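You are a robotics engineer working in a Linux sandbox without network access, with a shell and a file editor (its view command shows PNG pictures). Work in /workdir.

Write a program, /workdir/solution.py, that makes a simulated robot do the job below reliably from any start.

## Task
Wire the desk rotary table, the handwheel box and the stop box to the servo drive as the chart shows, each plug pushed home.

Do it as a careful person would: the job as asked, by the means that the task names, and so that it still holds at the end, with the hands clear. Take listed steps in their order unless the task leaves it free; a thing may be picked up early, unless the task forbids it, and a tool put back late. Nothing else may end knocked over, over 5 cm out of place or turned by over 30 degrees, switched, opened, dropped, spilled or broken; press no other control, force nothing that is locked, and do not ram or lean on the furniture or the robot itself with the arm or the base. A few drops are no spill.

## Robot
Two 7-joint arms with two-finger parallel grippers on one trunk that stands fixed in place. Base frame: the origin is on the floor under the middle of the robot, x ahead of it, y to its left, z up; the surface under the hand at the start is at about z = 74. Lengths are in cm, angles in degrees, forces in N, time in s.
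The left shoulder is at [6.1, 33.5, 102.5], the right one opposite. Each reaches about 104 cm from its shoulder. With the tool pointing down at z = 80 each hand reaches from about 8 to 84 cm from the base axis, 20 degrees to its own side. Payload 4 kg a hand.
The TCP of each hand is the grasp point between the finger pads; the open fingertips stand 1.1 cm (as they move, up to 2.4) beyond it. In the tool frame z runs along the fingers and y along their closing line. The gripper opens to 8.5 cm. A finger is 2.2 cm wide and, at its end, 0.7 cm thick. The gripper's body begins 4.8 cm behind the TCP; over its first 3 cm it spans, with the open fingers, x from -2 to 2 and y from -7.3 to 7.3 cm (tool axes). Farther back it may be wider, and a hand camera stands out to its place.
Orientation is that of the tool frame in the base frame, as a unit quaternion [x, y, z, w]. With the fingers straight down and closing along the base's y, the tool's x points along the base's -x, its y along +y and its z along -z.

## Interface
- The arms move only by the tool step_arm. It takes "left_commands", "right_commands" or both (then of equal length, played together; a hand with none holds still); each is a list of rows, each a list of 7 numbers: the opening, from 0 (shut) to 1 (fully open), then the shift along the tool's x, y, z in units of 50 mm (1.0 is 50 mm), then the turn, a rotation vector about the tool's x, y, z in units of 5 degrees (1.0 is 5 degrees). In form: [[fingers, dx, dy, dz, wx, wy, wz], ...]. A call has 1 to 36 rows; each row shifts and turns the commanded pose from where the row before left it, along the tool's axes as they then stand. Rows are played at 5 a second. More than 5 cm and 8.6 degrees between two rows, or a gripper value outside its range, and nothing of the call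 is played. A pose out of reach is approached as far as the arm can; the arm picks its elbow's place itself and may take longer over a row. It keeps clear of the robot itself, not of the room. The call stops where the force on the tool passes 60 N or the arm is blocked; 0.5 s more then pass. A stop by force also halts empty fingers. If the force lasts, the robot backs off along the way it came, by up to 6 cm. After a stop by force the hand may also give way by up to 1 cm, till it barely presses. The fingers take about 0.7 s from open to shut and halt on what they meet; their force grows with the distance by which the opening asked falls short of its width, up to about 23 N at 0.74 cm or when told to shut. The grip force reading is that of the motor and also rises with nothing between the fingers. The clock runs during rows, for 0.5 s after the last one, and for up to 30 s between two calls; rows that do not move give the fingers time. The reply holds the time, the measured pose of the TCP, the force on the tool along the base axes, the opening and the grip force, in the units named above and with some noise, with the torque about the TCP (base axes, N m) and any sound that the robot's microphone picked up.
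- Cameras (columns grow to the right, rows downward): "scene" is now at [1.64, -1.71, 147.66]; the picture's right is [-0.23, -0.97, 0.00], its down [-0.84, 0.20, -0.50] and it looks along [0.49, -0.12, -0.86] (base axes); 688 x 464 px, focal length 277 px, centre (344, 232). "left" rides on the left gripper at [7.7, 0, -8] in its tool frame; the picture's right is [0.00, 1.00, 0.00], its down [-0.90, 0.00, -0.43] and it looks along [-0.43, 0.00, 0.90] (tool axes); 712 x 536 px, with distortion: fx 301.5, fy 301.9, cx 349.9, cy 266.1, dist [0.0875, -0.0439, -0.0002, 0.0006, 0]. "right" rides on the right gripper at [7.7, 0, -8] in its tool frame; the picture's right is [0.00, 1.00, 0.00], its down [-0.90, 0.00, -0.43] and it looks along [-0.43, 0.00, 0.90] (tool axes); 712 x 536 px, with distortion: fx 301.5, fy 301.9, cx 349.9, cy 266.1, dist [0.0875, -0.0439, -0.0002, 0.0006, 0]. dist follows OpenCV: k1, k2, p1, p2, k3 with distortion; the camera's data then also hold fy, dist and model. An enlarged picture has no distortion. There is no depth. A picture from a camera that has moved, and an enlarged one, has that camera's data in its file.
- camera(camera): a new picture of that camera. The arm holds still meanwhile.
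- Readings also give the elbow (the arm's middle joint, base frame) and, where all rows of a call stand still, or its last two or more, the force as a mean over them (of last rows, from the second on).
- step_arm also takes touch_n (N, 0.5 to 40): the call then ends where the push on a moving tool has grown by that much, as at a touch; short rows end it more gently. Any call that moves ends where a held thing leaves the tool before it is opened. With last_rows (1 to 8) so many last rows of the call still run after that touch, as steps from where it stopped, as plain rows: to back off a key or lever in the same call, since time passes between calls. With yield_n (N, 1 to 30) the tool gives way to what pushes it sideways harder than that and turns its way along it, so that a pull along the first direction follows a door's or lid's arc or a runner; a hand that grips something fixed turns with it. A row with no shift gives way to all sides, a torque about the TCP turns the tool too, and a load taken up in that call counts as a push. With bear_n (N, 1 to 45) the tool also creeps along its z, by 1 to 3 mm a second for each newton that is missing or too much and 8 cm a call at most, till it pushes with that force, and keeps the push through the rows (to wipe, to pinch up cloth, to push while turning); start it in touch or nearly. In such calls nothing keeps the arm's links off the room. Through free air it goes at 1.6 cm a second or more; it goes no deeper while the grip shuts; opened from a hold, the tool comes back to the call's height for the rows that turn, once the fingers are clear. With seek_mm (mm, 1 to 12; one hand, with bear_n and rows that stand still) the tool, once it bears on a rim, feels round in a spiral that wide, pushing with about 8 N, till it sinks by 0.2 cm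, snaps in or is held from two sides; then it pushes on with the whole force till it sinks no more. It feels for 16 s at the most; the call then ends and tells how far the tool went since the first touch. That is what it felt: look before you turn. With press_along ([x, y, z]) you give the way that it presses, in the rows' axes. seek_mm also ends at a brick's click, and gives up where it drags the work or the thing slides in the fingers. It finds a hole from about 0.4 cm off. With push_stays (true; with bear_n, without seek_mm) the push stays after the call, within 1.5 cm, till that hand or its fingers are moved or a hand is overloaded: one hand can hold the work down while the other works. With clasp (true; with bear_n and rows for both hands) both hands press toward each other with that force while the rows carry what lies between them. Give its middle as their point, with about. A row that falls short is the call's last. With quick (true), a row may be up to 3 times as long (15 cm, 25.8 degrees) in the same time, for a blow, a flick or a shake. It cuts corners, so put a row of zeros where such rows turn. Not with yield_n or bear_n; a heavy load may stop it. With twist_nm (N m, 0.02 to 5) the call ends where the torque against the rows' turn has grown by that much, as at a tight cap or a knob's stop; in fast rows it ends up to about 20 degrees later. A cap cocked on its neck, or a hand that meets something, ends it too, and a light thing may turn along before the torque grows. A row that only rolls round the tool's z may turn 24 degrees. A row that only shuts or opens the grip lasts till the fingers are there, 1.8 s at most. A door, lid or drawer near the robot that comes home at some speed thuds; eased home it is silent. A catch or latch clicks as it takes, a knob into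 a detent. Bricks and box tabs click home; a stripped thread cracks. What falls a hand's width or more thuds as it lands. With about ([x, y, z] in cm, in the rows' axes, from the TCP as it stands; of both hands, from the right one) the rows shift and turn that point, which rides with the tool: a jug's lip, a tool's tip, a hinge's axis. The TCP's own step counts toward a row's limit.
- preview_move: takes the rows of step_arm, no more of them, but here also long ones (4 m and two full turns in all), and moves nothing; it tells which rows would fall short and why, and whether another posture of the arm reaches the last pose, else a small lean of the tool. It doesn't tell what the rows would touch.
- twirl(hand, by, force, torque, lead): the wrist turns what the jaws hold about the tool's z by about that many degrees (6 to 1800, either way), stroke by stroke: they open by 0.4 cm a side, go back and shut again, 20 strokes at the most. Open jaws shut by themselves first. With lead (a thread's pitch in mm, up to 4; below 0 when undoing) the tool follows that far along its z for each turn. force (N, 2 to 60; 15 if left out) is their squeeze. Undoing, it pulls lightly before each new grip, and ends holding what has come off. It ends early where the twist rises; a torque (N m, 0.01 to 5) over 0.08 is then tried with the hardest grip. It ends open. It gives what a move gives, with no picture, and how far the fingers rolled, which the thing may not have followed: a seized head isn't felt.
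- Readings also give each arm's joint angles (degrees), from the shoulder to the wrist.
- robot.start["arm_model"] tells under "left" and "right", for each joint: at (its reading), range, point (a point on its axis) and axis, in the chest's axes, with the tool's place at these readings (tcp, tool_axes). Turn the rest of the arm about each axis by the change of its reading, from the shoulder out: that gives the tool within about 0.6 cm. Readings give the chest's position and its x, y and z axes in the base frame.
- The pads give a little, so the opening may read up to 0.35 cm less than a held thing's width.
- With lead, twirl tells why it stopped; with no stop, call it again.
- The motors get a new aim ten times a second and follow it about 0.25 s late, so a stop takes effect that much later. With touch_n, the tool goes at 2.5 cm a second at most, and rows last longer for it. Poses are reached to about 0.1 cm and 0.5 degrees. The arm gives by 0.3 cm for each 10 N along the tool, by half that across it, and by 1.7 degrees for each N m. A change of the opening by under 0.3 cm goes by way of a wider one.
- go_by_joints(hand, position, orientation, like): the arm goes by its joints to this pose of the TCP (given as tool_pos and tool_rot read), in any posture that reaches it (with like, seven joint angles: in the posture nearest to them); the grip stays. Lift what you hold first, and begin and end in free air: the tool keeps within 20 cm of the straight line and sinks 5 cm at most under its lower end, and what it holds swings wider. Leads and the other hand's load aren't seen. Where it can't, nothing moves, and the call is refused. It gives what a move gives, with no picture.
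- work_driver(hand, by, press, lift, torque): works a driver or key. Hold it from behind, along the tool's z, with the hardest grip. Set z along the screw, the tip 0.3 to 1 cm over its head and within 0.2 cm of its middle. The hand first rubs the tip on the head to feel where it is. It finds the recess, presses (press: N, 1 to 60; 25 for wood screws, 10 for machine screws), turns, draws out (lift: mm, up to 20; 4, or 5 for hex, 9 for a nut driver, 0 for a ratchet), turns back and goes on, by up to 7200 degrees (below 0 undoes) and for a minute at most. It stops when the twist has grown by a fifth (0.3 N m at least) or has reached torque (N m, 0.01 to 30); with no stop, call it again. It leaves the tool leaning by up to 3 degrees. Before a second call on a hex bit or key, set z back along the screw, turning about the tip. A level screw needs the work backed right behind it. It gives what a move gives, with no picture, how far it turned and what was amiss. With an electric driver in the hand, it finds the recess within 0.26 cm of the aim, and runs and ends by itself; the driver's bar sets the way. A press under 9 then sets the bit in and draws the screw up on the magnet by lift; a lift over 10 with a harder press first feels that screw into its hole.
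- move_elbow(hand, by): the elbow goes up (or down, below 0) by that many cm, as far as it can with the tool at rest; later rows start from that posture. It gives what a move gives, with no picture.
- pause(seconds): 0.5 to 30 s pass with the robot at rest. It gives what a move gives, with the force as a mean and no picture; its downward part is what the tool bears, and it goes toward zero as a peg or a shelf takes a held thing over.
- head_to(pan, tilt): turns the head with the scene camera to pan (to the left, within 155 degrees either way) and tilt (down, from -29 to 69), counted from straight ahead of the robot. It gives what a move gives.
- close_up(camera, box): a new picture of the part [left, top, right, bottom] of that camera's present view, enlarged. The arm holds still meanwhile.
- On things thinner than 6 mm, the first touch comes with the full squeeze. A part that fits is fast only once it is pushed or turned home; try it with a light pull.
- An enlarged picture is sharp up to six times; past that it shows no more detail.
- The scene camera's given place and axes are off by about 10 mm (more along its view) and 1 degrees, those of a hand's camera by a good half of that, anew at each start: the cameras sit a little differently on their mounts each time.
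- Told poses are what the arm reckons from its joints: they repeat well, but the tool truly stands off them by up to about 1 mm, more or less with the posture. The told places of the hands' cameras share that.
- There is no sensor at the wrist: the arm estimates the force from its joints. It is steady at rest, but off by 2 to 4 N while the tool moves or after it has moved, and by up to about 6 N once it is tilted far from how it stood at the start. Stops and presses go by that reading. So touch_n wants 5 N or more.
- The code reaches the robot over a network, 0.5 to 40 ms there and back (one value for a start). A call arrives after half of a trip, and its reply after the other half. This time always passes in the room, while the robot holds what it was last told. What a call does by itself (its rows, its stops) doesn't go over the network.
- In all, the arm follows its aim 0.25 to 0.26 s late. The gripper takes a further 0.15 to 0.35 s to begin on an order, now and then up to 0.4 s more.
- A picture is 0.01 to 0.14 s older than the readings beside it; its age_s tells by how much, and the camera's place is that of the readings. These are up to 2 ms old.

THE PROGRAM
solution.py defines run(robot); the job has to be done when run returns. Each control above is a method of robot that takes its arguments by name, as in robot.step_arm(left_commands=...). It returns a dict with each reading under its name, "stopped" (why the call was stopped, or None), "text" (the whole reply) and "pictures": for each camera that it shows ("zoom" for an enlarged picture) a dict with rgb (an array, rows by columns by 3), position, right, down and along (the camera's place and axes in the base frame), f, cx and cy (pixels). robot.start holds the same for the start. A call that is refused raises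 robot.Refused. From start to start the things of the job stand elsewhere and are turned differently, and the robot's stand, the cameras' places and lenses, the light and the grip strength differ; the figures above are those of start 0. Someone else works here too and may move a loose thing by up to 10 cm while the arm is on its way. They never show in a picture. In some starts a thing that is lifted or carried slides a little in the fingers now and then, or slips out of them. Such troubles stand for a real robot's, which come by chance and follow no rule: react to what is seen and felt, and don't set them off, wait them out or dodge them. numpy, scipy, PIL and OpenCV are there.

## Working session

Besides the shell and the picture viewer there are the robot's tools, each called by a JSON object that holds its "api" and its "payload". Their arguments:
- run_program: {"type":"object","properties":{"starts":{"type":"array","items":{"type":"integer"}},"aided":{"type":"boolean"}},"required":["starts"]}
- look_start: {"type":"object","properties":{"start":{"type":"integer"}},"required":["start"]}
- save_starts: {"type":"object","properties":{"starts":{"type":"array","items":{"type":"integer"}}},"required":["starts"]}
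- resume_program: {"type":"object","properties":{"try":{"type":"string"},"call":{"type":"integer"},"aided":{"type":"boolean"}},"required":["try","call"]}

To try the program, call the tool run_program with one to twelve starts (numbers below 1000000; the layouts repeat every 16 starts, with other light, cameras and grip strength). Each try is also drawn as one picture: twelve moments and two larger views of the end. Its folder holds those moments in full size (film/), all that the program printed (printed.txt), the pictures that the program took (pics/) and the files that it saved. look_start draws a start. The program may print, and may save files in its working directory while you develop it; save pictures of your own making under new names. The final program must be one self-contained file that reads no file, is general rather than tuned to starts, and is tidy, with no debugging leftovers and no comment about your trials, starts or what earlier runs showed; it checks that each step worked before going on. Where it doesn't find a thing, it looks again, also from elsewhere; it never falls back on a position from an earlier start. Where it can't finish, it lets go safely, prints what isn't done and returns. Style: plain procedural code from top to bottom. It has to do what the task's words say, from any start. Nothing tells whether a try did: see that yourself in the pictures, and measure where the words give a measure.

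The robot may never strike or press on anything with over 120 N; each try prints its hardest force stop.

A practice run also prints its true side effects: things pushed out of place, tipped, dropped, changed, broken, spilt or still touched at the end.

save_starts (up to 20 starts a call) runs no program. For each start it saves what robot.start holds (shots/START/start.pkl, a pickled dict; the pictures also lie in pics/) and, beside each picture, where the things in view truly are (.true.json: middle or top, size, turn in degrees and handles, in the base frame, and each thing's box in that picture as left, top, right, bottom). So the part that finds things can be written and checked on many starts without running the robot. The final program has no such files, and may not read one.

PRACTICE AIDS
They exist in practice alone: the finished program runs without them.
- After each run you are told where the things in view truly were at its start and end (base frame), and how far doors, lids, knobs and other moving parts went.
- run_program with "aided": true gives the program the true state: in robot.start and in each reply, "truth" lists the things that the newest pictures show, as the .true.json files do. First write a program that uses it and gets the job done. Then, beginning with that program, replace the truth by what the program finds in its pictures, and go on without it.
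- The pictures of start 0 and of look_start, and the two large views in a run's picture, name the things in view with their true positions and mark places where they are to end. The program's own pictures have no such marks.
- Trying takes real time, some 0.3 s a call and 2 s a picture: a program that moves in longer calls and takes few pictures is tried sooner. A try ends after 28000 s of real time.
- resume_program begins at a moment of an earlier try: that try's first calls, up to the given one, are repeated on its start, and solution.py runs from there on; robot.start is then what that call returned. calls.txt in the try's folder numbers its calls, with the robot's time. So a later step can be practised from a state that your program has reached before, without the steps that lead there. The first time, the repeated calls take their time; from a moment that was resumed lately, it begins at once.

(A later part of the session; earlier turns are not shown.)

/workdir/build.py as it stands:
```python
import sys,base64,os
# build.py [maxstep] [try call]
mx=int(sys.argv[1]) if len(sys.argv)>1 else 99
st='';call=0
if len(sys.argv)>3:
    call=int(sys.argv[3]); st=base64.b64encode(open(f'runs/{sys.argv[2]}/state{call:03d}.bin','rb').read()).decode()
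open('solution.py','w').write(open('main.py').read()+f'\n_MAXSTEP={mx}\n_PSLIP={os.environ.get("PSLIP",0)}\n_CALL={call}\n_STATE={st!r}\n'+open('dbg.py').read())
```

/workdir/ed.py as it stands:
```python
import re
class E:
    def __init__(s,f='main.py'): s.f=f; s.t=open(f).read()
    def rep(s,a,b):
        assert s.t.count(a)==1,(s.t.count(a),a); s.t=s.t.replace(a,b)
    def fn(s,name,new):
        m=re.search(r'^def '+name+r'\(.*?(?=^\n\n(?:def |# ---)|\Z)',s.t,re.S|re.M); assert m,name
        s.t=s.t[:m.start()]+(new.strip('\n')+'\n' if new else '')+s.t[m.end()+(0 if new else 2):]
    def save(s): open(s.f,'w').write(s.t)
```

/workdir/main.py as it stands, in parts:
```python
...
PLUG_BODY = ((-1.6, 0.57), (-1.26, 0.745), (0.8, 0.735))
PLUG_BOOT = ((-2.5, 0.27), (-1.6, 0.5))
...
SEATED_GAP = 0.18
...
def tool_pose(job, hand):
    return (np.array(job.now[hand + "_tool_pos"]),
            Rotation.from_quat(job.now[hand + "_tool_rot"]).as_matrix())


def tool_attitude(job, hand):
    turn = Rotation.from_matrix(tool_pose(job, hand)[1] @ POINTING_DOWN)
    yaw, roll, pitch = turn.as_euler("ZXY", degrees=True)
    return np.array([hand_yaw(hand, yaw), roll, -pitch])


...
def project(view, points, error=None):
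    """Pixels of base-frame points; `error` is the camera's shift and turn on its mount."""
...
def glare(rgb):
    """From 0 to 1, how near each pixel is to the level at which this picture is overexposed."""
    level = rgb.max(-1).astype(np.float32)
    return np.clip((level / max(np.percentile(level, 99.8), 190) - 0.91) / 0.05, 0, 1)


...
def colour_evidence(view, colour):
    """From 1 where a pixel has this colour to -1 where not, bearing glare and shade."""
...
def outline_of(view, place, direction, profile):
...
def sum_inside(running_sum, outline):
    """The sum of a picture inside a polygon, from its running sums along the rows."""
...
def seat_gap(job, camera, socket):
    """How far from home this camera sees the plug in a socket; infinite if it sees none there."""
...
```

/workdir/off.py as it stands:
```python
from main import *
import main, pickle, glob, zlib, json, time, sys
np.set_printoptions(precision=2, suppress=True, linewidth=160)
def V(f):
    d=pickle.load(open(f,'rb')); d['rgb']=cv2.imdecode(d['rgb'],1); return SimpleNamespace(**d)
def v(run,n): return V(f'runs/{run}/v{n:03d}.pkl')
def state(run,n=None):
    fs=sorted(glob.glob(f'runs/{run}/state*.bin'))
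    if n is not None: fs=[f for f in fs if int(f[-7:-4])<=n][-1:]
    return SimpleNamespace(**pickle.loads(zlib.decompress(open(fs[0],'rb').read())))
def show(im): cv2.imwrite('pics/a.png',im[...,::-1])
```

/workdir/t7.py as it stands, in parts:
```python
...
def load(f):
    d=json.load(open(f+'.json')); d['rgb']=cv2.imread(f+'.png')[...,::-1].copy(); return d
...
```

{"api": "run_program", "payload": {"starts": [292812,384013,560014,656015], "aided": false}}

```text
start 292812: the program ran to its end; ended at 1057 s after 742 calls; force stops 0; side effects: none; picture: runs/026_start292812/film.png
truly, at the start (base frame, cm): orange lead middle [49.7, -6.5, 74.3]; orange plug middle [50.0, 15.7, 74.7], turned -1.0 degrees; orange plug middle [49.7, -28.7, 74.7], turned -1.0 degrees; green lead middle [45.7, 3.4, 74.3]; green plug middle [46.2, 25.6, 74.7], turned -1.0 degrees; green plug middle [45.6, -18.8, 74.7], turned -1.0 degrees; blue lead middle [39.4, -23.2, 74.3]; blue plug middle [38.5, -1.0, 74.7], turned 2.0 degrees; blue plug middle [40.6, -45.3, 74.7], turned 2.0 degrees; yellow lead middle [31.7, -4.0, 74.3]; yellow plug middle [33.4, 18.1, 74.7], turned -5.0 degrees; yellow plug middle [30.2, -26.2, 74.7], turned -5.0 degrees; wiring chart middle [79.7, -14.7, 91.4], turned -93.0 degrees
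truly, at the end (base frame, cm): orange lead middle [42.4, 3.2, 75.8]; orange plug middle [52.7, 15.1, 78.2], turned -94.0 degrees; orange plug middle [52.7, -8.0, 78.2], turned -89.0 degrees; green lead middle [41.0, 3.3, 76.2]; green plug middle [52.7, 8.9, 78.2], turned 7.0 degrees; green plug middle [52.7, -2.0, 78.2], turned 54.0 degrees; blue lead middle [41.0, -25.1, 76.1]; blue plug middle [52.7, -20.0, 78.2], turned 98.0 degrees; blue plug middle [52.7, -30.5, 78.2], turned -44.0 degrees; yellow lead middle [39.5, -25.2, 75.5]; yellow plug middle [52.7, -14.0, 78.2], turned -164.0 degrees; yellow plug middle [43.0, -44.0, 74.7], turned 29.0 degrees; magnet rotor middle [36.5, 50.0, 76.1], turned -90.0 degrees; motor stator middle [47.5, 71.0, 77.6], turned -90.0 degrees; new disc middle [44.5, -76.0, 76.2], turned -90.0 degrees; disc carrier middle [44.5, -76.0, 75.1], turned -90.0 degrees
Not done: no plug is home in the device socket of the yellow lead.

start 384013: the program ran to its end; ended at 457 s after 288 calls; force stops 0; side effects: none; picture: runs/026_start384013/film.png
truly, at the start (base frame, cm): orange lead middle [40.7, -12.2, 74.6]; orange plug middle [43.1, 9.9, 74.7], turned -4.0 degrees; orange plug middle [40.6, -34.3, 74.7], turned -176.0 degrees; green lead middle [38.3, -6.6, 74.4]; green plug middle [36.9, 14.8, 74.7], turned -13.0 degrees; green plug middle [46.1, -27.0, 74.7], turned -162.0 degrees; blue lead middle [29.6, -20.8, 74.3]; blue plug middle [30.0, 1.4, 74.7], turned -1.0 degrees; blue plug middle [29.5, -43.0, 74.7], turned -1.0 degrees; yellow lead middle [25.4, -20.1, 74.3]; yellow plug middle [26.9, 2.0, 74.7], turned -4.0 degrees; yellow plug middle [24.2, -42.3, 74.7], turned -4.0 degrees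; wiring chart middle [70.4, -18.0, 91.4], turned -94.0 degrees
truly, at the end (base frame, cm): orange lead middle [37.3, 3.5, 76.8]; orange plug middle [47.7, 15.1, 78.2], turned -90.0 degrees; orange plug middle [47.7, -8.0, 78.2], turned -90.0 degrees; green lead middle [36.1, 3.6, 76.0]; green plug middle [47.7, 8.9, 78.2], turned -91.0 degrees; green plug middle [47.7, -2.0, 78.2], turned -90.0 degrees; blue lead middle [36.0, -25.2, 76.0]; blue plug middle [47.7, -20.0, 78.2], turned 125.0 degrees; blue plug middle [47.7, -30.5, 78.2], turned -49.0 degrees; yellow lead middle [37.8, -27.3, 76.7]; yellow plug middle [47.7, -14.0, 78.2], turned -146.0 degrees; yellow plug middle [47.7, -40.7, 78.2], turned 56.0 degrees; magnet rotor middle [31.5, 50.0, 76.1], turned -90.0 degrees; motor stator middle [42.5, 71.0, 77.6], turned -90.0 degrees; new disc middle [39.5, -76.0, 76.2], turned -90.0 degrees; disc carrier middle [39.5, -76.0, 75.1], turned -90.0 degrees
All plugs are home.

start 560014: the program ran to its end; ended at 450 s after 286 calls; force stops 0; side effects: none; picture: runs/026_start560014/film.png
truly, at the start (base frame, cm): orange lead middle [59.6, 3.3, 74.3]; orange plug middle [59.5, 25.5, 74.7], turned 0.0 degrees; orange plug middle [60.0, -18.9, 74.7], turned 0.0 degrees; green lead middle [50.1, 9.8, 74.3]; green plug middle [50.0, 32.0, 74.7], turned 0.0 degrees; green plug middle [50.5, -12.4, 74.7], turned 0.0 degrees; blue lead middle [47.7, -5.8, 74.3]; blue plug middle [45.4, 16.3, 74.7], turned 6.0 degrees; blue plug middle [50.3, -27.9, 74.7], turned 6.0 degrees; yellow lead middle [55.7, 12.4, 74.3]; yellow plug middle [55.6, 34.6, 74.7], turned 0.0 degrees; yellow plug middle [56.0, -9.8, 74.7], turned 0.0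 degrees
truly, at the end (base frame, cm): orange lead middle [52.1, 18.5, 76.4]; orange plug middle [62.7, 30.1, 78.1], turned -173.0 degrees; orange plug middle [62.7, 7.0, 78.1], turned 63.0 degrees; green lead middle [51.0, 18.3, 76.0]; green plug middle [62.7, 23.9, 78.1], turned -153.0 degrees; green plug middle [62.7, 13.0, 78.2], turned 88.0 degrees; blue lead middle [51.0, -10.1, 76.1]; blue plug middle [62.7, -5.0, 78.2], turned -116.0 degrees; blue plug middle [62.7, -15.5, 78.1], turned 6.0 degrees; yellow lead middle [53.0, -12.4, 76.0]; yellow plug middle [62.7, 1.0, 78.2], turned 149.0 degrees; yellow plug middle [62.7, -25.7, 78.2], turned -46.0 degrees; magnet rotor middle [46.5, 65.0, 76.1], turned -90.0 degrees; cracked disc middle [44.5, -69.0, 74.8], turned -90.0 degrees; new disc middle [54.5, -61.0, 76.2], turned -90.0 degrees; disc carrier middle [54.5, -61.0, 75.1], turned -90.0 degrees
All plugs are home.

start 656015: the program ran to its end; ended at 456 s after 288 calls; force stops 0; side effects: none; picture: runs/026_start656015/film.png
truly, at the start (base frame, cm): orange lead middle [59.1, 3.0, 74.3]; orange plug middle [57.4, 25.2, 74.7], turned 4.0 degrees; orange plug middle [61.1, -19.1, 74.7], turned 4.0 degrees; green lead middle [53.4, 10.9, 74.3]; green plug middle [49.8, 32.8, 74.7], turned 9.0 degrees; green plug middle [57.4, -11.0, 74.7], turned 9.0 degrees; blue lead middle [46.3, -5.4, 74.3]; blue plug middle [42.4, 16.5, 74.7], turned 12.0 degrees; blue plug middle [48.3, -27.5, 74.7], turned 1.0 degrees; yellow lead middle [47.9, 6.9, 74.3]; yellow plug middle [44.6, 28.8, 74.7], turned 8.0 degrees; yellow plug middle [50.9, -14.9, 74.7], turned 0.0 degrees
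truly, at the end (base frame, cm): orange lead middle [52.1, 23.5, 76.7]; orange plug middle [62.7, 35.1, 78.2], turned -67.0 degrees; orange plug middle [62.7, 12.0, 78.2], turned 89.0 degrees; green lead middle [51.0, 23.4, 76.2]; green plug middle [62.6, 28.9, 78.3], turned -7.0 degrees; green plug middle [62.7, 18.0, 78.2], turned 87.0 degrees; blue lead middle [51.0, -5.1, 76.2]; blue plug middle [62.7, 0.0, 78.2], turned 26.0 degrees; blue plug middle [62.7, -10.5, 78.2], turned 71.0 degrees; yellow lead middle [53.0, -7.4, 76.1]; yellow plug middle [62.7, 6.0, 78.2], turned -75.0 degrees; yellow plug middle [62.7, -20.7, 78.2], turned -98.0 degrees; cracked disc middle [44.5, -64.0, 74.8], turned -90.0 degrees; magnet rotor middle [46.5, 70.0, 76.1], turned -90.0 degrees; new disc middle [54.5, -56.0, 76.2], turned -90.0 degrees; disc carrier middle [54.5, -56.0, 75.1], turned -90.0 degrees
All plugs are home.
```

View /workdir/runs/025_start171211/film.png

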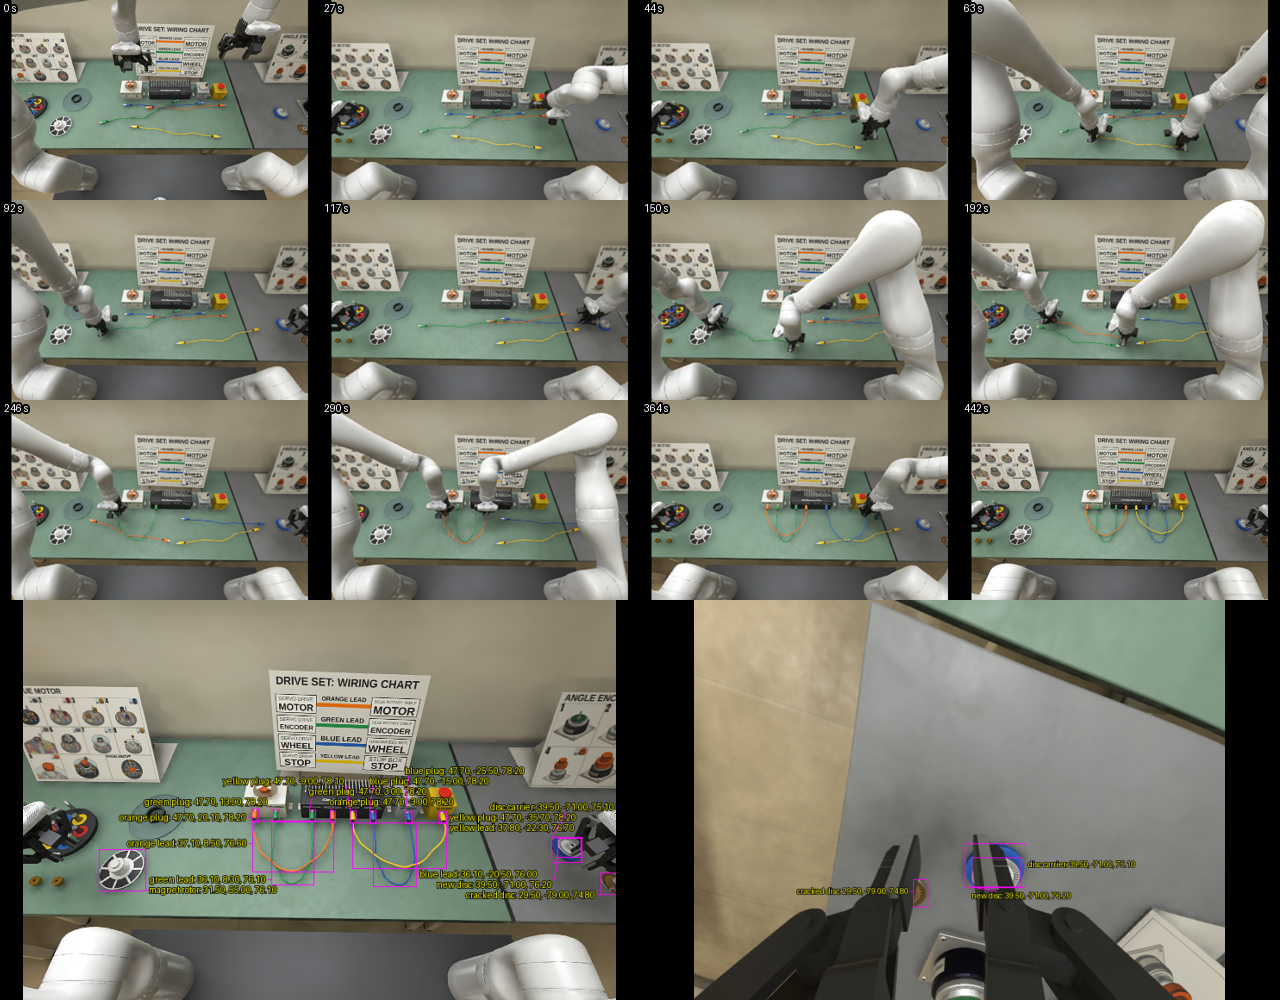

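```bash
cd /workdir; python3 build.py 9; ls runs/026_start292812/pics | tail -4
```

```text
791_zoom.json
791_zoom.png
796_zoom.json
796_zoom.png
```

{"api": "run_program", "payload": {"starts": [292812], "aided": true}}

```text
start 292812: the program ran to its end; ended at 456 s after 289 calls; force stops 0; side effects: none; picture: runs/027_start292812/film.png
truly, at the start (base frame, cm): orange lead middle [49.7, -6.5, 74.3]; orange plug middle [50.0, 15.7, 74.7], turned -1.0 degrees; orange plug middle [49.7, -28.7, 74.7], turned -1.0 degrees; green lead middle [45.7, 3.4, 74.3]; green plug middle [46.2, 25.6, 74.7], turned -1.0 degrees; green plug middle [45.6, -18.8, 74.7], turned -1.0 degrees; blue lead middle [39.4, -23.2, 74.3]; blue plug middle [38.5, -1.0, 74.7], turned 2.0 degrees; blue plug middle [40.6, -45.3, 74.7], turned 2.0 degrees; yellow lead middle [31.7, -4.0, 74.3]; yellow plug middle [33.4, 18.1, 74.7], turned -5.0 degrees; yellow plug middle [30.2, -26.2, 74.7], turned -5.0 degrees; wiring chart middle [79.7, -14.7, 91.4], turned -93.0 degrees
truly, at the end (base frame, cm): orange lead middle [42.4, 3.1, 75.8]; orange plug middle [52.7, 15.1, 78.2], turned -93.0 degrees; orange plug middle [52.7, -8.0, 78.2], turned -86.0 degrees; green lead middle [41.0, 3.3, 76.2]; green plug middle [52.7, 8.9, 78.2], turned 42.0 degrees; green plug middle [52.7, -2.0, 78.2], turned 37.0 degrees; blue lead middle [41.0, -25.2, 76.0]; blue plug middle [52.7, -20.0, 78.1], turned 113.0 degrees; blue plug middle [52.7, -30.5, 78.2], turned -4.0 degrees; yellow lead middle [39.6, -25.2, 75.5]; yellow plug middle [52.7, -14.0, 78.2], turned 107.0 degrees; yellow plug middle [43.0, -44.0, 74.7], turned 29.0 degrees; magnet rotor middle [36.5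, 50.0, 76.1], turned -90.0 degrees; motor stator middle [47.5, 71.0, 77.6], turned -90.0 degrees; new disc middle [44.5, -76.0, 76.2], turned -90.0 degrees; disc carrier middle [44.5, -76.0, 75.1], turned -90.0 degrees
cut
```

```bash
cd /workdir && cp main.py solution.py; R=runs/027_start292812; grep -v "^    \." $R/log.txt | awk '/^STEP 7/{p=1} p' | cut -c1-200; grep "   fit" $R/log.txt | awk '{printf "%s ", $NF}'; head -12 $R/log.txt | grep -v "^    \." | cut -c1-200; grep "^drive\|^head\|^chart" $R/log.txt
```

```text
STEP 7 call 215 cpu 20.26
  survey y(38.0,-59.0,-76) y(30.6,-15.6,90)
  next wire yellow 1.49
  pick {hand=left position=[30.64 -16.26 76.42] attitude=[90 0 0] opening=2.34 cost=1.00 least_bite=0.30 thing={colour=yellow place=[30.64 -15.61 74.74] yaw=90 score=1.28}}
   local 219 [{colour=yellow place=[30.59 -15.48 74.74] yaw=90 score=1.47}] [[[30.60 -15.60 74.80] 90]]
   local 221 [{colour=yellow place=[30.54 -15.45 74.74] yaw=90 score=1.42}] [[[30.60 -15.60 74.80] 90]]
  picked {colour=yellow place=[-0.65 -0.00 1.65] dip=0 width=1.44}
  pick {hand=right position=[37.86 -58.37 76.42] attitude=[-76 0 0] opening=2.34 cost=0.50 least_bite=0.30 thing={colour=yellow place=[38.01 -59.00 74.74] yaw=-76 score=1.30}}
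   local 227 [{colour=yellow place=[37.90 -58.83 74.74] yaw=-76 score=1.30}] [[[37.90 -58.90 74.80] 90]]
   local 229 [{colour=yellow place=[37.94 -58.91 74.74] yaw=-78 score=1.37}] [[[37.90 -58.90 74.80] 90]]
  picked {colour=yellow place=[-0.70 0.00 1.67] dip=0 width=1.44}
   fit [-0.56 0.03 -0.23] 0.98
  hold 236 {colour=yellow place=[-0.55 0.03 1.65] dip=0.00 width=1.44} true [[[-0.58 0.01 1.71] 90]]
   sight [0.00 -0.05 0.00]
  push True end-aim [0.11 0.05 -0.01]
  plugged True
   fit [-1.26 0.06 -29.57] 0.93
  hold 244 {colour=yellow place=[-1.26 0.06 1.67] dip=-29.57 width=1.44} true [[[-0.68 -0.00 1.73] 92]]
  plugged False
  lay [43.04 -43.95 74.74] -64.99
  gap 249 yellow -0.11 scene
  gap 250 yellow inf scene
STEP 8 call 251 cpu 22.03
  survey y(43.2,-44.1,-60)
  next wire yellow 25.20
  pick {hand=right position=[42.83 -43.49 76.42] attitude=[-60 0 0] opening=2.34 cost=0.20 least_bite=0.30 thing={colour=yellow place=[43.16 -44.06 74.74] yaw=-60 score=1.32}}
   local 255 [{colour=yellow place=[43.03 -43.86 74.74] yaw=-58 score=1.28}] [[[43.10 -44.00 74.70] 90]]
   local 257 [{colour=yellow place=[43.12 -44.02 74.74] yaw=-60 score=1.32}] [[[43.10 -44.00 74.70] 90]]
  picked {colour=yellow place=[-0.71 0.00 1.67] dip=0 width=1.44}
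   fit [-1.33 -0.04 -26.95] 0.94
  hold 264 {colour=yellow place=[-1.33 -0.04 1.67] dip=-26.95 width=1.44} true [[[-0.69 0.01 1.68] 90]]
  plugged False
  lay [43.04 -43.95 74.74] -64.99
  gap 269 yellow inf scene
STEP 9 call 270 cpu 23.15
  survey y(43.0,-44.1,-60)
  next wire yellow 50.20
  pick {hand=right position=[42.67 -43.49 76.42] attitude=[-60 0 0] opening=2.34 cost=0.20 least_bite=0.30 thing={colour=yellow place=[43.00 -44.05 74.74] yaw=-60 score=1.32}}
   local 274 [{colour=yellow place=[43.00 -43.97 74.74] yaw=-58 score=1.27}] [[[43.00 -44.00 74.70] 90]]
   local 276 [{colour=yellow place=[43.03 -44.01 74.74] yaw=-58 score=1.32}] [[[43.00 -44.00 74.70] 90]]
  picked {colour=yellow place=[-0.68 0.00 1.68] dip=0 width=1.44}
   fit [-1.22 0.07 -26.46] 0.95
  hold 283 {colour=yellow place=[-1.22 0.07 1.68] dip=-26.46 width=1.44} true [[[-0.64 -0.05 1.67] 90]]
  plugged False
  lay [43.04 -43.95 74.74] -64.99
  gap 288 yellow inf scene
STEP 10 call 289 cpu 24.18
0.92 0.92 0.99 0.94 0.94 0.93 0.98 0.93 0.94 0.95 drive True [55.11 -12.25 74.00] -1.35 29.95 [-0.08 -0.20]
drive True [55.11 -12.25 74.00] -1.35 29.95 [-0.08 -0.20]
head [-0.21 0.23 -0.42 -0.33 -0.12 -0.57]
chart True o15.16 g8.96 g-1.94 o-7.94 y-13.94 b-19.94 b-30.45 y-40.66
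```

```bash
cd /workdir && python3 - <<'E'
from off import *
w=v('027_start292812',244); job=SimpleNamespace(now=w.now)
p,R=tool_pose(job,'right')
ev=colour_evidence(w,'yellow')
ims=[w.rgb.copy(), np.repeat(((ev+1)*127).astype(np.uint8)[...,None],3,2).copy()]
for (x,y,z,d),c in (((-1.26,.06,1.67,-29.6),(255,0,0)),((-0.68,0,1.73,-2),(0,0,255))):
    for im in ims:
        for prof in (PLUG_BODY,PLUG_BOOT):
            o=outline_of(w,p+R@[x,y,z],R@[-np.cos(np.radians(d)),0,np.sin(np.radians(d))],prof)
            cv2.polylines(im,[np.rint(o).astype(np.int32)],True,c,1)
print(w.rgb.shape)
show(np.hstack([w.rgb]+ims))
E
```

```text
(539, 712, 3)
```

View /workdir/pics/a.png

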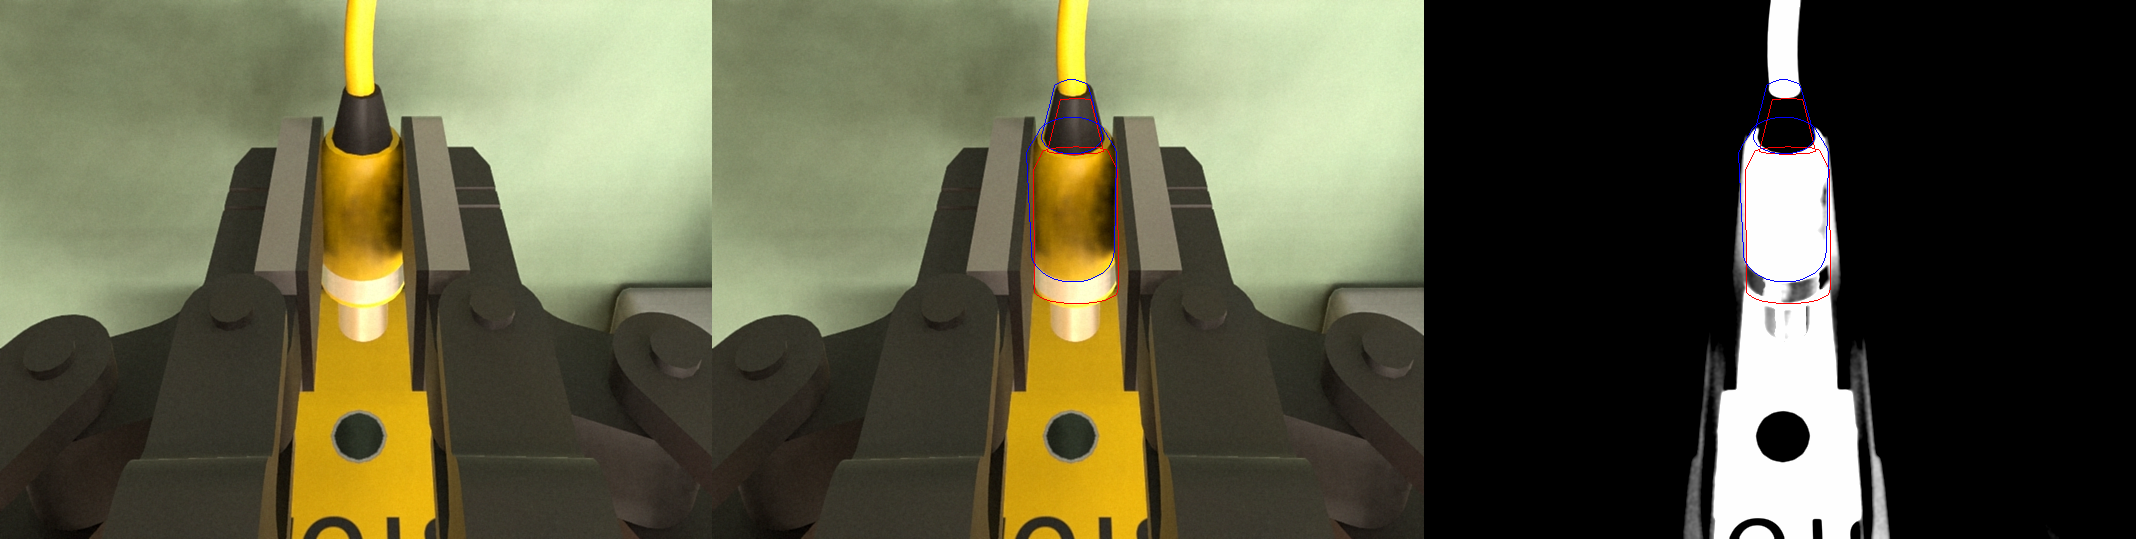

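```bash
cd /workdir; nproc; cmp main.py solution.py; cat > hd0.py <<'E'
from off import *
import re
data=[]
for lg in sorted(glob.glob('runs/0*/log.txt')):
    run=lg.split('/')[1]
    if int(run[:3])<12: continue
    picked={}; hand=None
    for line in open(lg):
        m=re.match(r'  pick \{hand=(\w+)',line)
        if m: hand=m[1]
        m=re.match(r'  picked \{colour=(\w+) place=\[(.*?)\] dip=(\S+) width=(.*?)\}',line)
        if m: picked[hand]=SimpleNamespace(colour=m[1],place=np.array(m[2].split(),float),dip=float(m[3]),width=float(m[4]))
        m=re.match(r'  hold (\d+) ',line)
        if m:
            try: w=v(run,int(m[1]))
            except FileNotFoundError: continue
            h=picked.get(w.camera)
            if h is None or not w.truth: continue
            p,R=tool_pose(SimpleNamespace(now=w.now),w.camera)
            t=[(R.T@(t['centre']-p),t['tilt']) for t in w.truth if t['name']==h.colour+' plug' and np.linalg.norm(t['centre']-p)<5]
            if t: data.append(dict(run=run,n=int(m[1]),hold=h,true=t[0][0],tilt=t[0][1],att=tool_attitude(SimpleNamespace(now=w.now),w.camera)))
pickle.dump(data,open('holds.pkl','wb'))
print(len(data))
tl=np.array([d['tilt'] for d in data]); print('tilt',np.unique(tl,return_counts=True))
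dx=np.array([d['true']-d['hold'].place for d in data]); print('true - as picked',np.percentile(dx,[0,2,50,98,100],axis=0))
E
python3 hd0.py
```

```text
2
230
tilt (array([89, 90, 91, 92, 93, 94, 97]), array([  8, 187,  21,   3,   5,   5,   1]))
true - as picked [[-0.25 -0.14 -0.22]
 [-0.2  -0.09 -0.15]
 [-0.04 -0.   -0.  ]
 [ 0.14  0.08  0.08]
 [ 0.17  0.16  0.12]]
```

```bash
cd /workdir && cat > hd.py <<'E'
import os; os.environ['OMP_NUM_THREADS']='1'; os.environ['OPENBLAS_NUM_THREADS']='1'
from off import *
import multiprocessing as mp
cv2.setNumThreads(1)
data=pickle.load(open('holds.pkl','rb'))
COLLAR=((1.4,0.7),)
def make(collar,soft,bootw=0,adapt=0):
    def fit(view,colour,pose_of,guesses,steps):
        rgb = cv2.GaussianBlur(view.rgb.astype(np.float32), (0, 0), 1)
        red, green, blue = np.moveaxis(rgb, -1, 0)
        excess, limit = {"orange": (red - blue, 0.38), "yellow": (red - blue, 0.33),"green": (green - red, 0.17), "blue": (blue - red, 0.16)}[colour]
        x=(1 + glare(rgb)) * excess / (rgb.max(2) + 60)
        ev=np.clip((x-limit)/(soft*limit if soft else 0.1),-1,1)
        rs=np.cumsum(ev,1,dtype=float)
        def cover(values):
            body,boot,whole=(outline_of(view,*pose_of(values),p) for p in (PLUG_BODY,PLUG_BOOT,PLUG_BODY+COLLAR))
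            ha,hid=cv2.intersectConvexConvex(body,boot)
            hs=sum_inside(rs,hid) if ha>1 else 0
            sb=sum_inside(rs,body)
            score=sb-hs
            if collar: score-=collar*(sum_inside(rs,whole)-sb)
            if bootw: score-=bootw*sum_inside(rs,boot)
            return score,sb-hs,cv2.contourArea(body)-ha
        values=np.array(max(guesses,key=lambda g:cover(g)[0]),float)
        for _ in range(2):
            simplex=np.vstack([values,values+np.diag(steps)])
            values=minimize(lambda t:-cover(t)[0],values,method="Nelder-Mead",options={"initial_simplex":simplex,"xatol":0.005,"fatol":0.5,"maxfev":400}).x
        _,tot,area=cover(values)
        return values,(1+tot/max(area,1))/2
    return fit
def disturb(w,g):
    k=np.exp(g.uniform(-0.25,0.3))*np.exp([g.uniform(-.07,.07),0,g.uniform(-.12,.12)])
    w.rgb=np.clip(w.rgb*k,0,255).astype(np.uint8); return k
def one(a):
    i,seed,name=a; d=data[i]; w=v(d['run'],d['n'])
    if d['run'].startswith('021') and w.camera=='left': w.rgb=cv2.convertScaleAbs(w.rgb,alpha=1.91)
    g=np.random.default_rng(1000*seed+i); k=disturb(w,g) if seed else 1
    p,R=tool_pose(SimpleNamespace(now=w.now),w.camera); h=d['hold']
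    def pose_of(val):
        dip=np.radians(val[2]); return p+R@[*val[:2],h.place[2]],R@[-np.cos(dip),0,np.sin(dip)]
    gs=[[h.place[0]+s,0,h.dip+x] for s in (-.8,-.4,0,.4,.8) for x in (-30,-15,0,15)]
    f=main.fit_plug if name=='main' else make(*eval(name))
    val,share=f(w,h.colour,pose_of,gs,(0.2,0.1,5))
    return [*(val[:2]-d['true'][:2]),val[2]-h.dip,share]
if __name__=='__main__':
  with mp.Pool(2) as pool:
    for name in sys.argv[2:]:
      for seed in eval(sys.argv[1]):
        r=np.array(pool.map(one,[(i,seed,name) for i in range(len(data))]))
        bad=(np.abs(r[:,0])>0.35)|(np.abs(r[:,2])>8)|(r[:,3]<0.7)
        print(name,'seed',seed,'x',np.percentile(r[:,0],[0,50,100]),'y',np.percentile(r[:,1],[0,100]),'dip',np.percentile(r[:,2],[0,5,50,95,100]).round(0),'share',np.percentile(r[:,3],[0,5]),'bad',bad.sum(),' '.join(f"{data[i]['hold'].colour[0]}{i}:{r[i,2]:.0f}/{r[i,3]:.2f}" for i in np.flatnonzero(bad)[:10]),flush=True)
E
time python3 hd.py "(0,1)" main "(1,0)" "(1,0.7)" "(1,0.7,0.5)"
```

```text
main seed 0 x [-0.64  0.06  0.23] y [-0.11  0.17] dip [-30.  -2.   1.   2.   3.] share [0.85 0.89] bad 3 y227:-30/0.93 y228:-27/0.94 y229:-26/0.95
main seed 1 x [-0.76  0.06  0.24] y [-0.11  0.17] dip [-33.  -2.   0.   2.   4.] share [0.81 0.89] bad 5 o69:-22/0.95 y129:-14/0.93 y227:-29/0.96 y228:-33/0.92 y229:-26/0.94
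(1,0) seed 0 x [-0.8   0.05  0.23] y [-0.13  0.18] dip [-74. -43.   1.   2.   3.] share [0.77 0.85] bad 44 b31:-31/0.84 y32:-29/0.85 o36:-32/0.87 o37:-35/0.91 y40:-28/0.89 o42:-26/0.85 b45:-47/0.87 y46:-44/0.95 g48:-33/0.83 o53:-33/0.85
(1,0) seed 1 x [-0.74  0.05  0.23] y [-0.13  0.18] dip [-75. -39.   1.   2.   3.] share [0.79 0.86] bad 46 o12:-29/0.87 b31:-30/0.85 y32:-43/0.93 o36:-30/0.88 o37:-29/0.88 y40:-27/0.88 o42:-47/0.88 b45:-33/0.82 y46:-44/0.94 g48:-30/0.85
(1,0.7) seed 0 x [-0.79  0.04  0.23] y [-0.13  0.18] dip [-74. -43.   1.   2.   3.] share [0.71 0.78] bad 72 y6:-32/0.85 o12:-29/0.81 o13:-35/0.71 y16:-30/0.85 o20:-33/0.80 b31:-46/0.89 y32:-29/0.86 o36:-30/0.85 o37:-35/0.86 y40:-28/0.89
(1,0.7) seed 1 x [-0.84  0.04  0.23] y [-0.13  0.18] dip [-62. -35.   1.   2.   3.] share [0.73 0.77] bad 67 y6:-32/0.86 o12:-29/0.83 y16:-30/0.83 o20:-32/0.83 o26:-34/0.73 b31:-46/0.90 y32:-43/0.92 o36:-28/0.86 o37:-28/0.83 y40:-27/0.88
(1,0.7,0.5) seed 0 x [-0.79  0.05  0.23] y [-0.12  0.18] dip [-46. -31.   1.   2.   3.] share [0.73 0.79] bad 49 o12:-28/0.82 y16:-30/0.85 y32:-29/0.86 o36:-29/0.85 o37:-29/0.86 y40:-29/0.90 o42:-27/0.81 b45:-31/0.80 o52:-29/0.80 o53:-17/0.83
(1,0.7,0.5) seed 1 x [-0.71  0.05  0.23] y [-0.12  0.19] dip [-46. -31.   1.   2.   3.] share [0.74 0.78] bad 49 y6:-31/0.86 o12:-28/0.83 y16:-30/0.83 o26:-30/0.74 o36:-29/0.86 o37:-29/0.83 y40:-28/0.88 o42:-27/0.79 b45:-27/0.83 o52:-29/0.79
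real	2m7.858s
user	4m2.989s
sys	0m5.266s
```

```bash
cd /workdir && python3 - <<'E'
from ed import E
e=E('hd.py')
e.rep("def make(collar,soft,bootw=0,adapt=0):","def make(collar=0,soft=0,bootw=0,gl=1,up=0):")
e.rep("x=(1 + glare(rgb)) * excess / (rgb.max(2) + 60)","warm=colour in('orange','yellow'); limit+=up*warm\n        x=(1 + (gl if warm else 1)*glare(rgb)) * excess / (rgb.max(2) + 60)")
e.rep("score-=collar*(sum_inside(rs,whole)-sb)","score-=collar*(sum_inside(rs,whole)-sb+cv2.contourArea(whole)-cv2.contourArea(body))")
e.rep("make(*eval(name))","eval('make('+name+')')")
e.rep("[:10]","[:6]")
e.save()
E
time python3 hd.py "(0,1,2)" "gl=0" "gl=0.4" "gl=0,up=0.06" "collar=0.5" "collar=1" "collar=0.5,gl=0.4"
```

```text
gl=0 seed 0 x [-0.19  0.06  0.23] y [-0.11  0.17] dip [-7. -1.  1.  2.  3.] share [0.85 0.89] bad 0 
gl=0 seed 1 x [-0.19  0.06  0.24] y [-0.11  0.17] dip [-7. -1.  1.  2.  4.] share [0.81 0.89] bad 0 
gl=0 seed 2 x [-0.19  0.06  0.23] y [-0.11  0.17] dip [-7. -2.  1.  2.  4.] share [0.8  0.88] bad 0 
gl=0.4 seed 0 x [-0.19  0.06  0.23] y [-0.11  0.17] dip [-7. -2.  1.  2.  3.] share [0.85 0.89] bad 0 
gl=0.4 seed 1 x [-0.19  0.06  0.24] y [-0.11  0.17] dip [-7. -2.  1.  2.  4.] share [0.81 0.89] bad 0 
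gl=0.4 seed 2 x [-0.71  0.06  0.23] y [-0.11  0.17] dip [-28.  -2.   1.   2.   4.] share [0.8  0.88] bad 2 y41:-10/0.97 y105:-28/0.92
gl=0,up=0.06 seed 0 x [-0.19  0.06  0.23] y [-0.11  0.17] dip [-7. -1.  1.  2.  3.] share [0.77 0.86] bad 0 
gl=0,up=0.06 seed 1 x [-0.19  0.06  0.24] y [-0.11  0.17] dip [-7. -1.  1.  2.  4.] share [0.77 0.85] bad 0 
gl=0,up=0.06 seed 2 x [-0.19  0.06  0.23] y [-0.11  0.17] dip [-7. -1.  1.  2.  4.] share [0.74 0.83] bad 0 
collar=0.5 seed 0 x [-0.41  0.07  0.23] y [-0.11  0.16] dip [-23.  -1.   1.   2.   3.] share [0.85 0.89] bad 1 o37:-23/0.93
collar=0.5 seed 1 x [-0.58  0.06  0.23] y [-0.11  0.16] dip [-24.  -1.   1.   2.   3.] share [0.81 0.89] bad 1 o69:-24/0.95
collar=0.5 seed 2 x [-0.68  0.06  0.23] y [-0.11  0.17] dip [-26.  -2.   1.   2.   4.] share [0.8  0.88] bad 4 y56:-23/0.94 o125:-22/0.91 y194:-26/0.93 o215:-22/0.96
collar=1 seed 0 x [-0.79  0.07  0.23] y [-0.11  0.16] dip [-30.  -2.   1.   2.   3.] share [0.85 0.88] bad 7 o37:-21/0.93 o93:-27/0.88 y96:-26/0.89 y120:-24/0.89 o125:-29/0.87 y136:-28/0.90
collar=1 seed 1 x [-0.7   0.07  0.23] y [-0.11  0.16] dip [-26.  -2.   1.   2.   3.] share [0.81 0.88] bad 8 o36:-25/0.89 o69:-25/0.95 y80:-26/0.89 y96:-23/0.92 o117:-25/0.87 y120:-23/0.88
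collar=1 seed 2 x [-0.79  0.07  0.23] y [-0.11  0.16] dip [-28. -20.   1.   2.   4.] share [0.8  0.88] bad 13 y16:-24/0.90 y32:-23/0.88 o53:-24/0.89 y56:-22/0.94 o77:-20/0.91 y96:-25/0.92
collar=0.5,gl=0.4 seed 0 x [-0.19  0.07  0.23] y [-0.11  0.16] dip [-7. -1.  1.  2.  3.] share [0.85 0.89] bad 0 
collar=0.5,gl=0.4 seed 1 x [-0.62  0.07  0.23] y [-0.11  0.16] dip [-26.  -1.   1.   2.   3.] share [0.81 0.89] bad 1 o69:-26/0.91
collar=0.5,gl=0.4 seed 2 x [-0.51  0.06  0.23] y [-0.11  0.17] dip [-26.  -1.   1.   2.   4.] share [0.8  0.88] bad 1 y194:-26/0.91
real	4m18.389s
user	8m19.885s
sys	0m8.743s
```

```bash
cd /workdir; cat > gd.py <<'E'
from hd import *
import re
def build():
    out=[]
    for lg in sorted(glob.glob('runs/0*/log.txt')):
        run=lg.split('/')[1]
        if int(run[:3])<13 or not glob.glob(f'runs/{run}/state*.bin'): continue
        job=state(run); job=SimpleNamespace(row_yaw=job.row_yaw,row_origin=job.row_origin,sockets=job.sockets)
        for line in open(lg):
            m=re.match(r'  gap (\d+) (\w+)',line)
            if not m: continue
            try: w=v(run,int(m[1]))
            except FileNotFoundError: continue
            if not w.truth: continue
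            s=min((s for s in job.sockets if s.colour==m[2]),key=lambda s:np.linalg.norm(project(w,s.place-[2,0,0])-np.array(w.rgb.shape[1::-1])/2))
            seat=round((s.place[0]-49)/5)*5+47.7
            t=[seat-t['centre'][0] for t in w.truth if t['name']==s.colour+' plug' and np.linalg.norm(t['centre']-s.place+[1.4,0,0])<1.2]
            out.append(dict(run=run,n=int(m[1]),job=SimpleNamespace(row_yaw=job.row_yaw,row_origin=job.row_origin),socket=SimpleNamespace(place=s.place,colour=s.colour),true=t[0] if t else np.inf,cam=w.camera))
    pickle.dump(out,open('gaps.pkl','wb'))
if not os.path.exists('gaps.pkl'): build()
gaps=pickle.load(open('gaps.pkl','rb')); FIT=main.fit_plug
def gone(a):
    i,seed,name=a; d=gaps[i]; w=v(d['run'],d['n'])
    if seed: disturb(w,np.random.default_rng(1000*seed+i))
    f=FIT if name=='main' else eval('make('+name+')'); keep=[]
    def ff(*a):
        keep.append(f(*a)); return keep[0]
    main.fit_plug=ff; main.look=lambda *a:w
    return main.seat_gap(d['job'],w.camera,d['socket']),keep[0][1]
if __name__=='__main__':
  t=np.array([d['true'] for d in gaps]); seated=t<0.15; empty=np.isinf(t); part=~seated&~empty
  print(len(t),seated.sum(),empty.sum(),part.sum(),sum(d['cam']!='scene' for d in gaps))
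  with mp.Pool(2) as pool:
    for name in sys.argv[2:]:
      for seed in eval(sys.argv[1]):
        r=np.array(pool.map(gone,[(i,seed,name) for i in range(len(gaps))])); g=r[:,0]
        bad=(seated&(g>=SEATED_GAP))|(empty&np.isfinite(g))
        print(name,seed,'seated',np.percentile(g[seated&np.isfinite(g)],[0,50,100]),'share',np.percentile(r[seated,1],[0,2,10]),'part',g[part],'bad',bad.sum(),' '.join(f"{gaps[i]['socket'].colour[0]}{gaps[i]['cam'][0]}{i}:{t[i]:.1f}>{g[i]:.2f}/{r[i,1]:.2f}" for i in np.flatnonzero(bad)[:6]),flush=True)
E
time python3 gd.py "(0,1,2)" main "gl=0" "gl=0.3"
```

```text
462 430 22 10 10
main 0 seated [-0.22 -0.07  0.06] share [0.96 0.97 0.98] part [0.56 0.55 0.39 0.42 0.42 0.47 0.42 0.46 0.33 0.42] bad 0 
main 1 seated [-0.23 -0.07  0.06] share [0.94 0.97 0.98] part [0.56 0.55 0.38 0.42 0.42 0.47 0.41 0.46 0.33 0.42] bad 1 ys122:0.0>inf/0.98
main 2 seated [-0.3  -0.07  0.06] share [0.8  0.96 0.98] part [0.55 0.55 0.38 0.42 0.43 0.47 0.41 0.46 0.33 0.4 ] bad 0 
gl=0 0 seated [-0.22 -0.07  0.06] share [0.8  0.9  0.94] part [0.56 0.55 0.4  0.42 0.42 0.47 0.42 0.46 0.33 0.42] bad 0 
gl=0 1 seated [-0.23 -0.07  0.06] share [0.7  0.83 0.92] part [0.56 0.55 0.4  0.42 0.42 0.47 0.41 0.46 0.33 0.42] bad 1 ys443:0.0>inf/1.00
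gl=0 2 seated [-0.3  -0.07  0.09] share [0.53 0.8  0.9 ] part [0.55 0.55 0.4  0.42 0.43 0.47 0.42 0.46 0.33 0.4 ] bad 1 os8:0.0>inf/0.53
gl=0.3 0 seated [-0.22 -0.07  0.06] share [0.93 0.97 0.98] part [0.56 0.55 0.4  0.42 0.42 0.47 0.42 0.46 0.33 0.42] bad 0 
gl=0.3 1 seated [-0.23 -0.07  0.06] share [0.82 0.94 0.97] part [0.56 0.55 0.4  0.42 0.42 0.47 0.41 0.46 0.33 0.42] bad 0 
gl=0.3 2 seated [-0.3  -0.07  0.07] share [0.71 0.91 0.96] part [0.55 0.55 0.4  0.42 0.43 0.47 0.42 0.46 0.33 0.4 ] bad 0 
real	2m22.434s
user	4m26.920s
sys	0m8.103s
```

```bash
cd /workdir && python3 - <<'E'
from ed import E
e=E('hd.py')
e.rep("gl=1,up=0):","gl=1,up=0,gc=1):")
e.rep("(gl if warm else 1)","(gl if warm else gc)")
e.rep("score-=bootw*sum_inside(rs,boot)","score-=bootw*(sum_inside(rs,boot)+cv2.contourArea(boot))")
e.save()
from gd import *
print([(d['run'][:3],d['socket'].colour[0],round(d['socket'].place[1]),round(d['true'],1)) for d in gaps if d['cam']!='scene'])
E
python3 hd.py "(0,1,2,3)" "gl=0,gc=0" "gl=0,gc=0,bootw=0.5"; python3 gd.py "(0,1,2,3)" "bootw=0.5" "gl=0.5,gc=0.5,bootw=0.5"
```

```text
[('016', 'g', 3, 0.6), ('016', 'g', 14, 0.0), ('016', 'o', -3, 0.0), ('016', 'o', 20, 0.5), ('016', 'b', -15, 0.5), ('016', 'b', -25, 0.0), ('016', 'y', -9, 0.5), ('016', 'y', -36, 0.5), ('016', 'y', -9, 0.0), ('016', 'y', -36, 0.0)]
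gl=0,gc=0 seed 0 x [-0.19  0.06  0.23] y [-0.11  0.17] dip [-7. -1.  1.  2.  3.] share [0.85 0.89] bad 0 
gl=0,gc=0 seed 1 x [-0.19  0.06  0.24] y [-0.11  0.17] dip [-7. -1.  1.  2.  4.] share [0.81 0.89] bad 0 
gl=0,gc=0 seed 2 x [-0.19  0.06  0.23] y [-0.11  0.17] dip [-7. -2.  1.  2.  4.] share [0.8  0.88] bad 0 
gl=0,gc=0 seed 3 x [-0.19  0.06  0.24] y [-0.11  0.17] dip [-7. -1.  1.  2.  4.] share [0.81 0.87] bad 0 
gl=0,gc=0,bootw=0.5 seed 0 x [-0.2   0.06  0.22] y [-0.11  0.17] dip [-7. -2.  0.  2.  3.] share [0.85 0.89] bad 0 
gl=0,gc=0,bootw=0.5 seed 1 x [-0.69  0.06  0.23] y [-0.11  0.17] dip [-28.  -2.   0.   2.   3.] share [0.8  0.88] bad 1 y105:-28/0.88
gl=0,gc=0,bootw=0.5 seed 2 x [-0.69  0.06  0.22] y [-0.11  0.17] dip [-28.  -2.   0.   2.   3.] share [0.8  0.88] bad 1 y105:-28/0.90
gl=0,gc=0,bootw=0.5 seed 3 x [-0.2   0.06  0.23] y [-0.11  0.17] dip [-7. -2.  0.  2.  3.] share [0.81 0.87] bad 0 
462 430 22 10 10
bootw=0.5 0 seated [-0.17 -0.07  0.06] share [0.96 0.97 0.98] part [0.57 0.55 0.4  0.41 0.42 0.47 0.42 0.46 0.33 0.42] bad 0 
bootw=0.5 1 seated [-0.22 -0.07  0.06] share [0.93 0.97 0.98] part [0.57 0.55 0.38 0.41 0.42 0.47 0.41 0.46 0.33 0.42] bad 0 
bootw=0.5 2 seated [-0.22 -0.07  0.07] share [0.8  0.96 0.98] part [0.56 0.55 0.38 0.41 0.42 0.47 0.41 0.46 0.33 0.42] bad 0 
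bootw=0.5 3 seated [-0.18 -0.07  0.07] share [0.93 0.96 0.98] part [0.57 0.55 0.38 0.41 0.43 0.47 0.41 0.46 0.33 0.42] bad 0 
gl=0.5,gc=0.5,bootw=0.5 0 seated [-0.17 -0.07  0.06] share [0.96 0.97 0.98] part [0.57 0.55 0.4  0.41 0.42 0.47 0.42 0.46 0.33 0.42] bad 0 
gl=0.5,gc=0.5,bootw=0.5 1 seated [-0.22 -0.07  0.06] share [0.86 0.96 0.98] part [0.58 0.55 0.39 0.41 0.42 0.47 0.41 0.46 0.37 0.42] bad 0 
gl=0.5,gc=0.5,bootw=0.5 2 seated [-0.22 -0.07  0.08] share [0.78 0.95 0.97] part [0.57 0.55 0.4  0.41 0.42 0.47 0.42 0.46 0.33 0.42] bad 0 
gl=0.5,gc=0.5,bootw=0.5 3 seated [-0.18 -0.07  0.08] share [0.86 0.94 0.97] part [0.57 0.55 0.4  0.41 0.43 0.47 0.42 0.46 0.33 0.42] bad 0 
```

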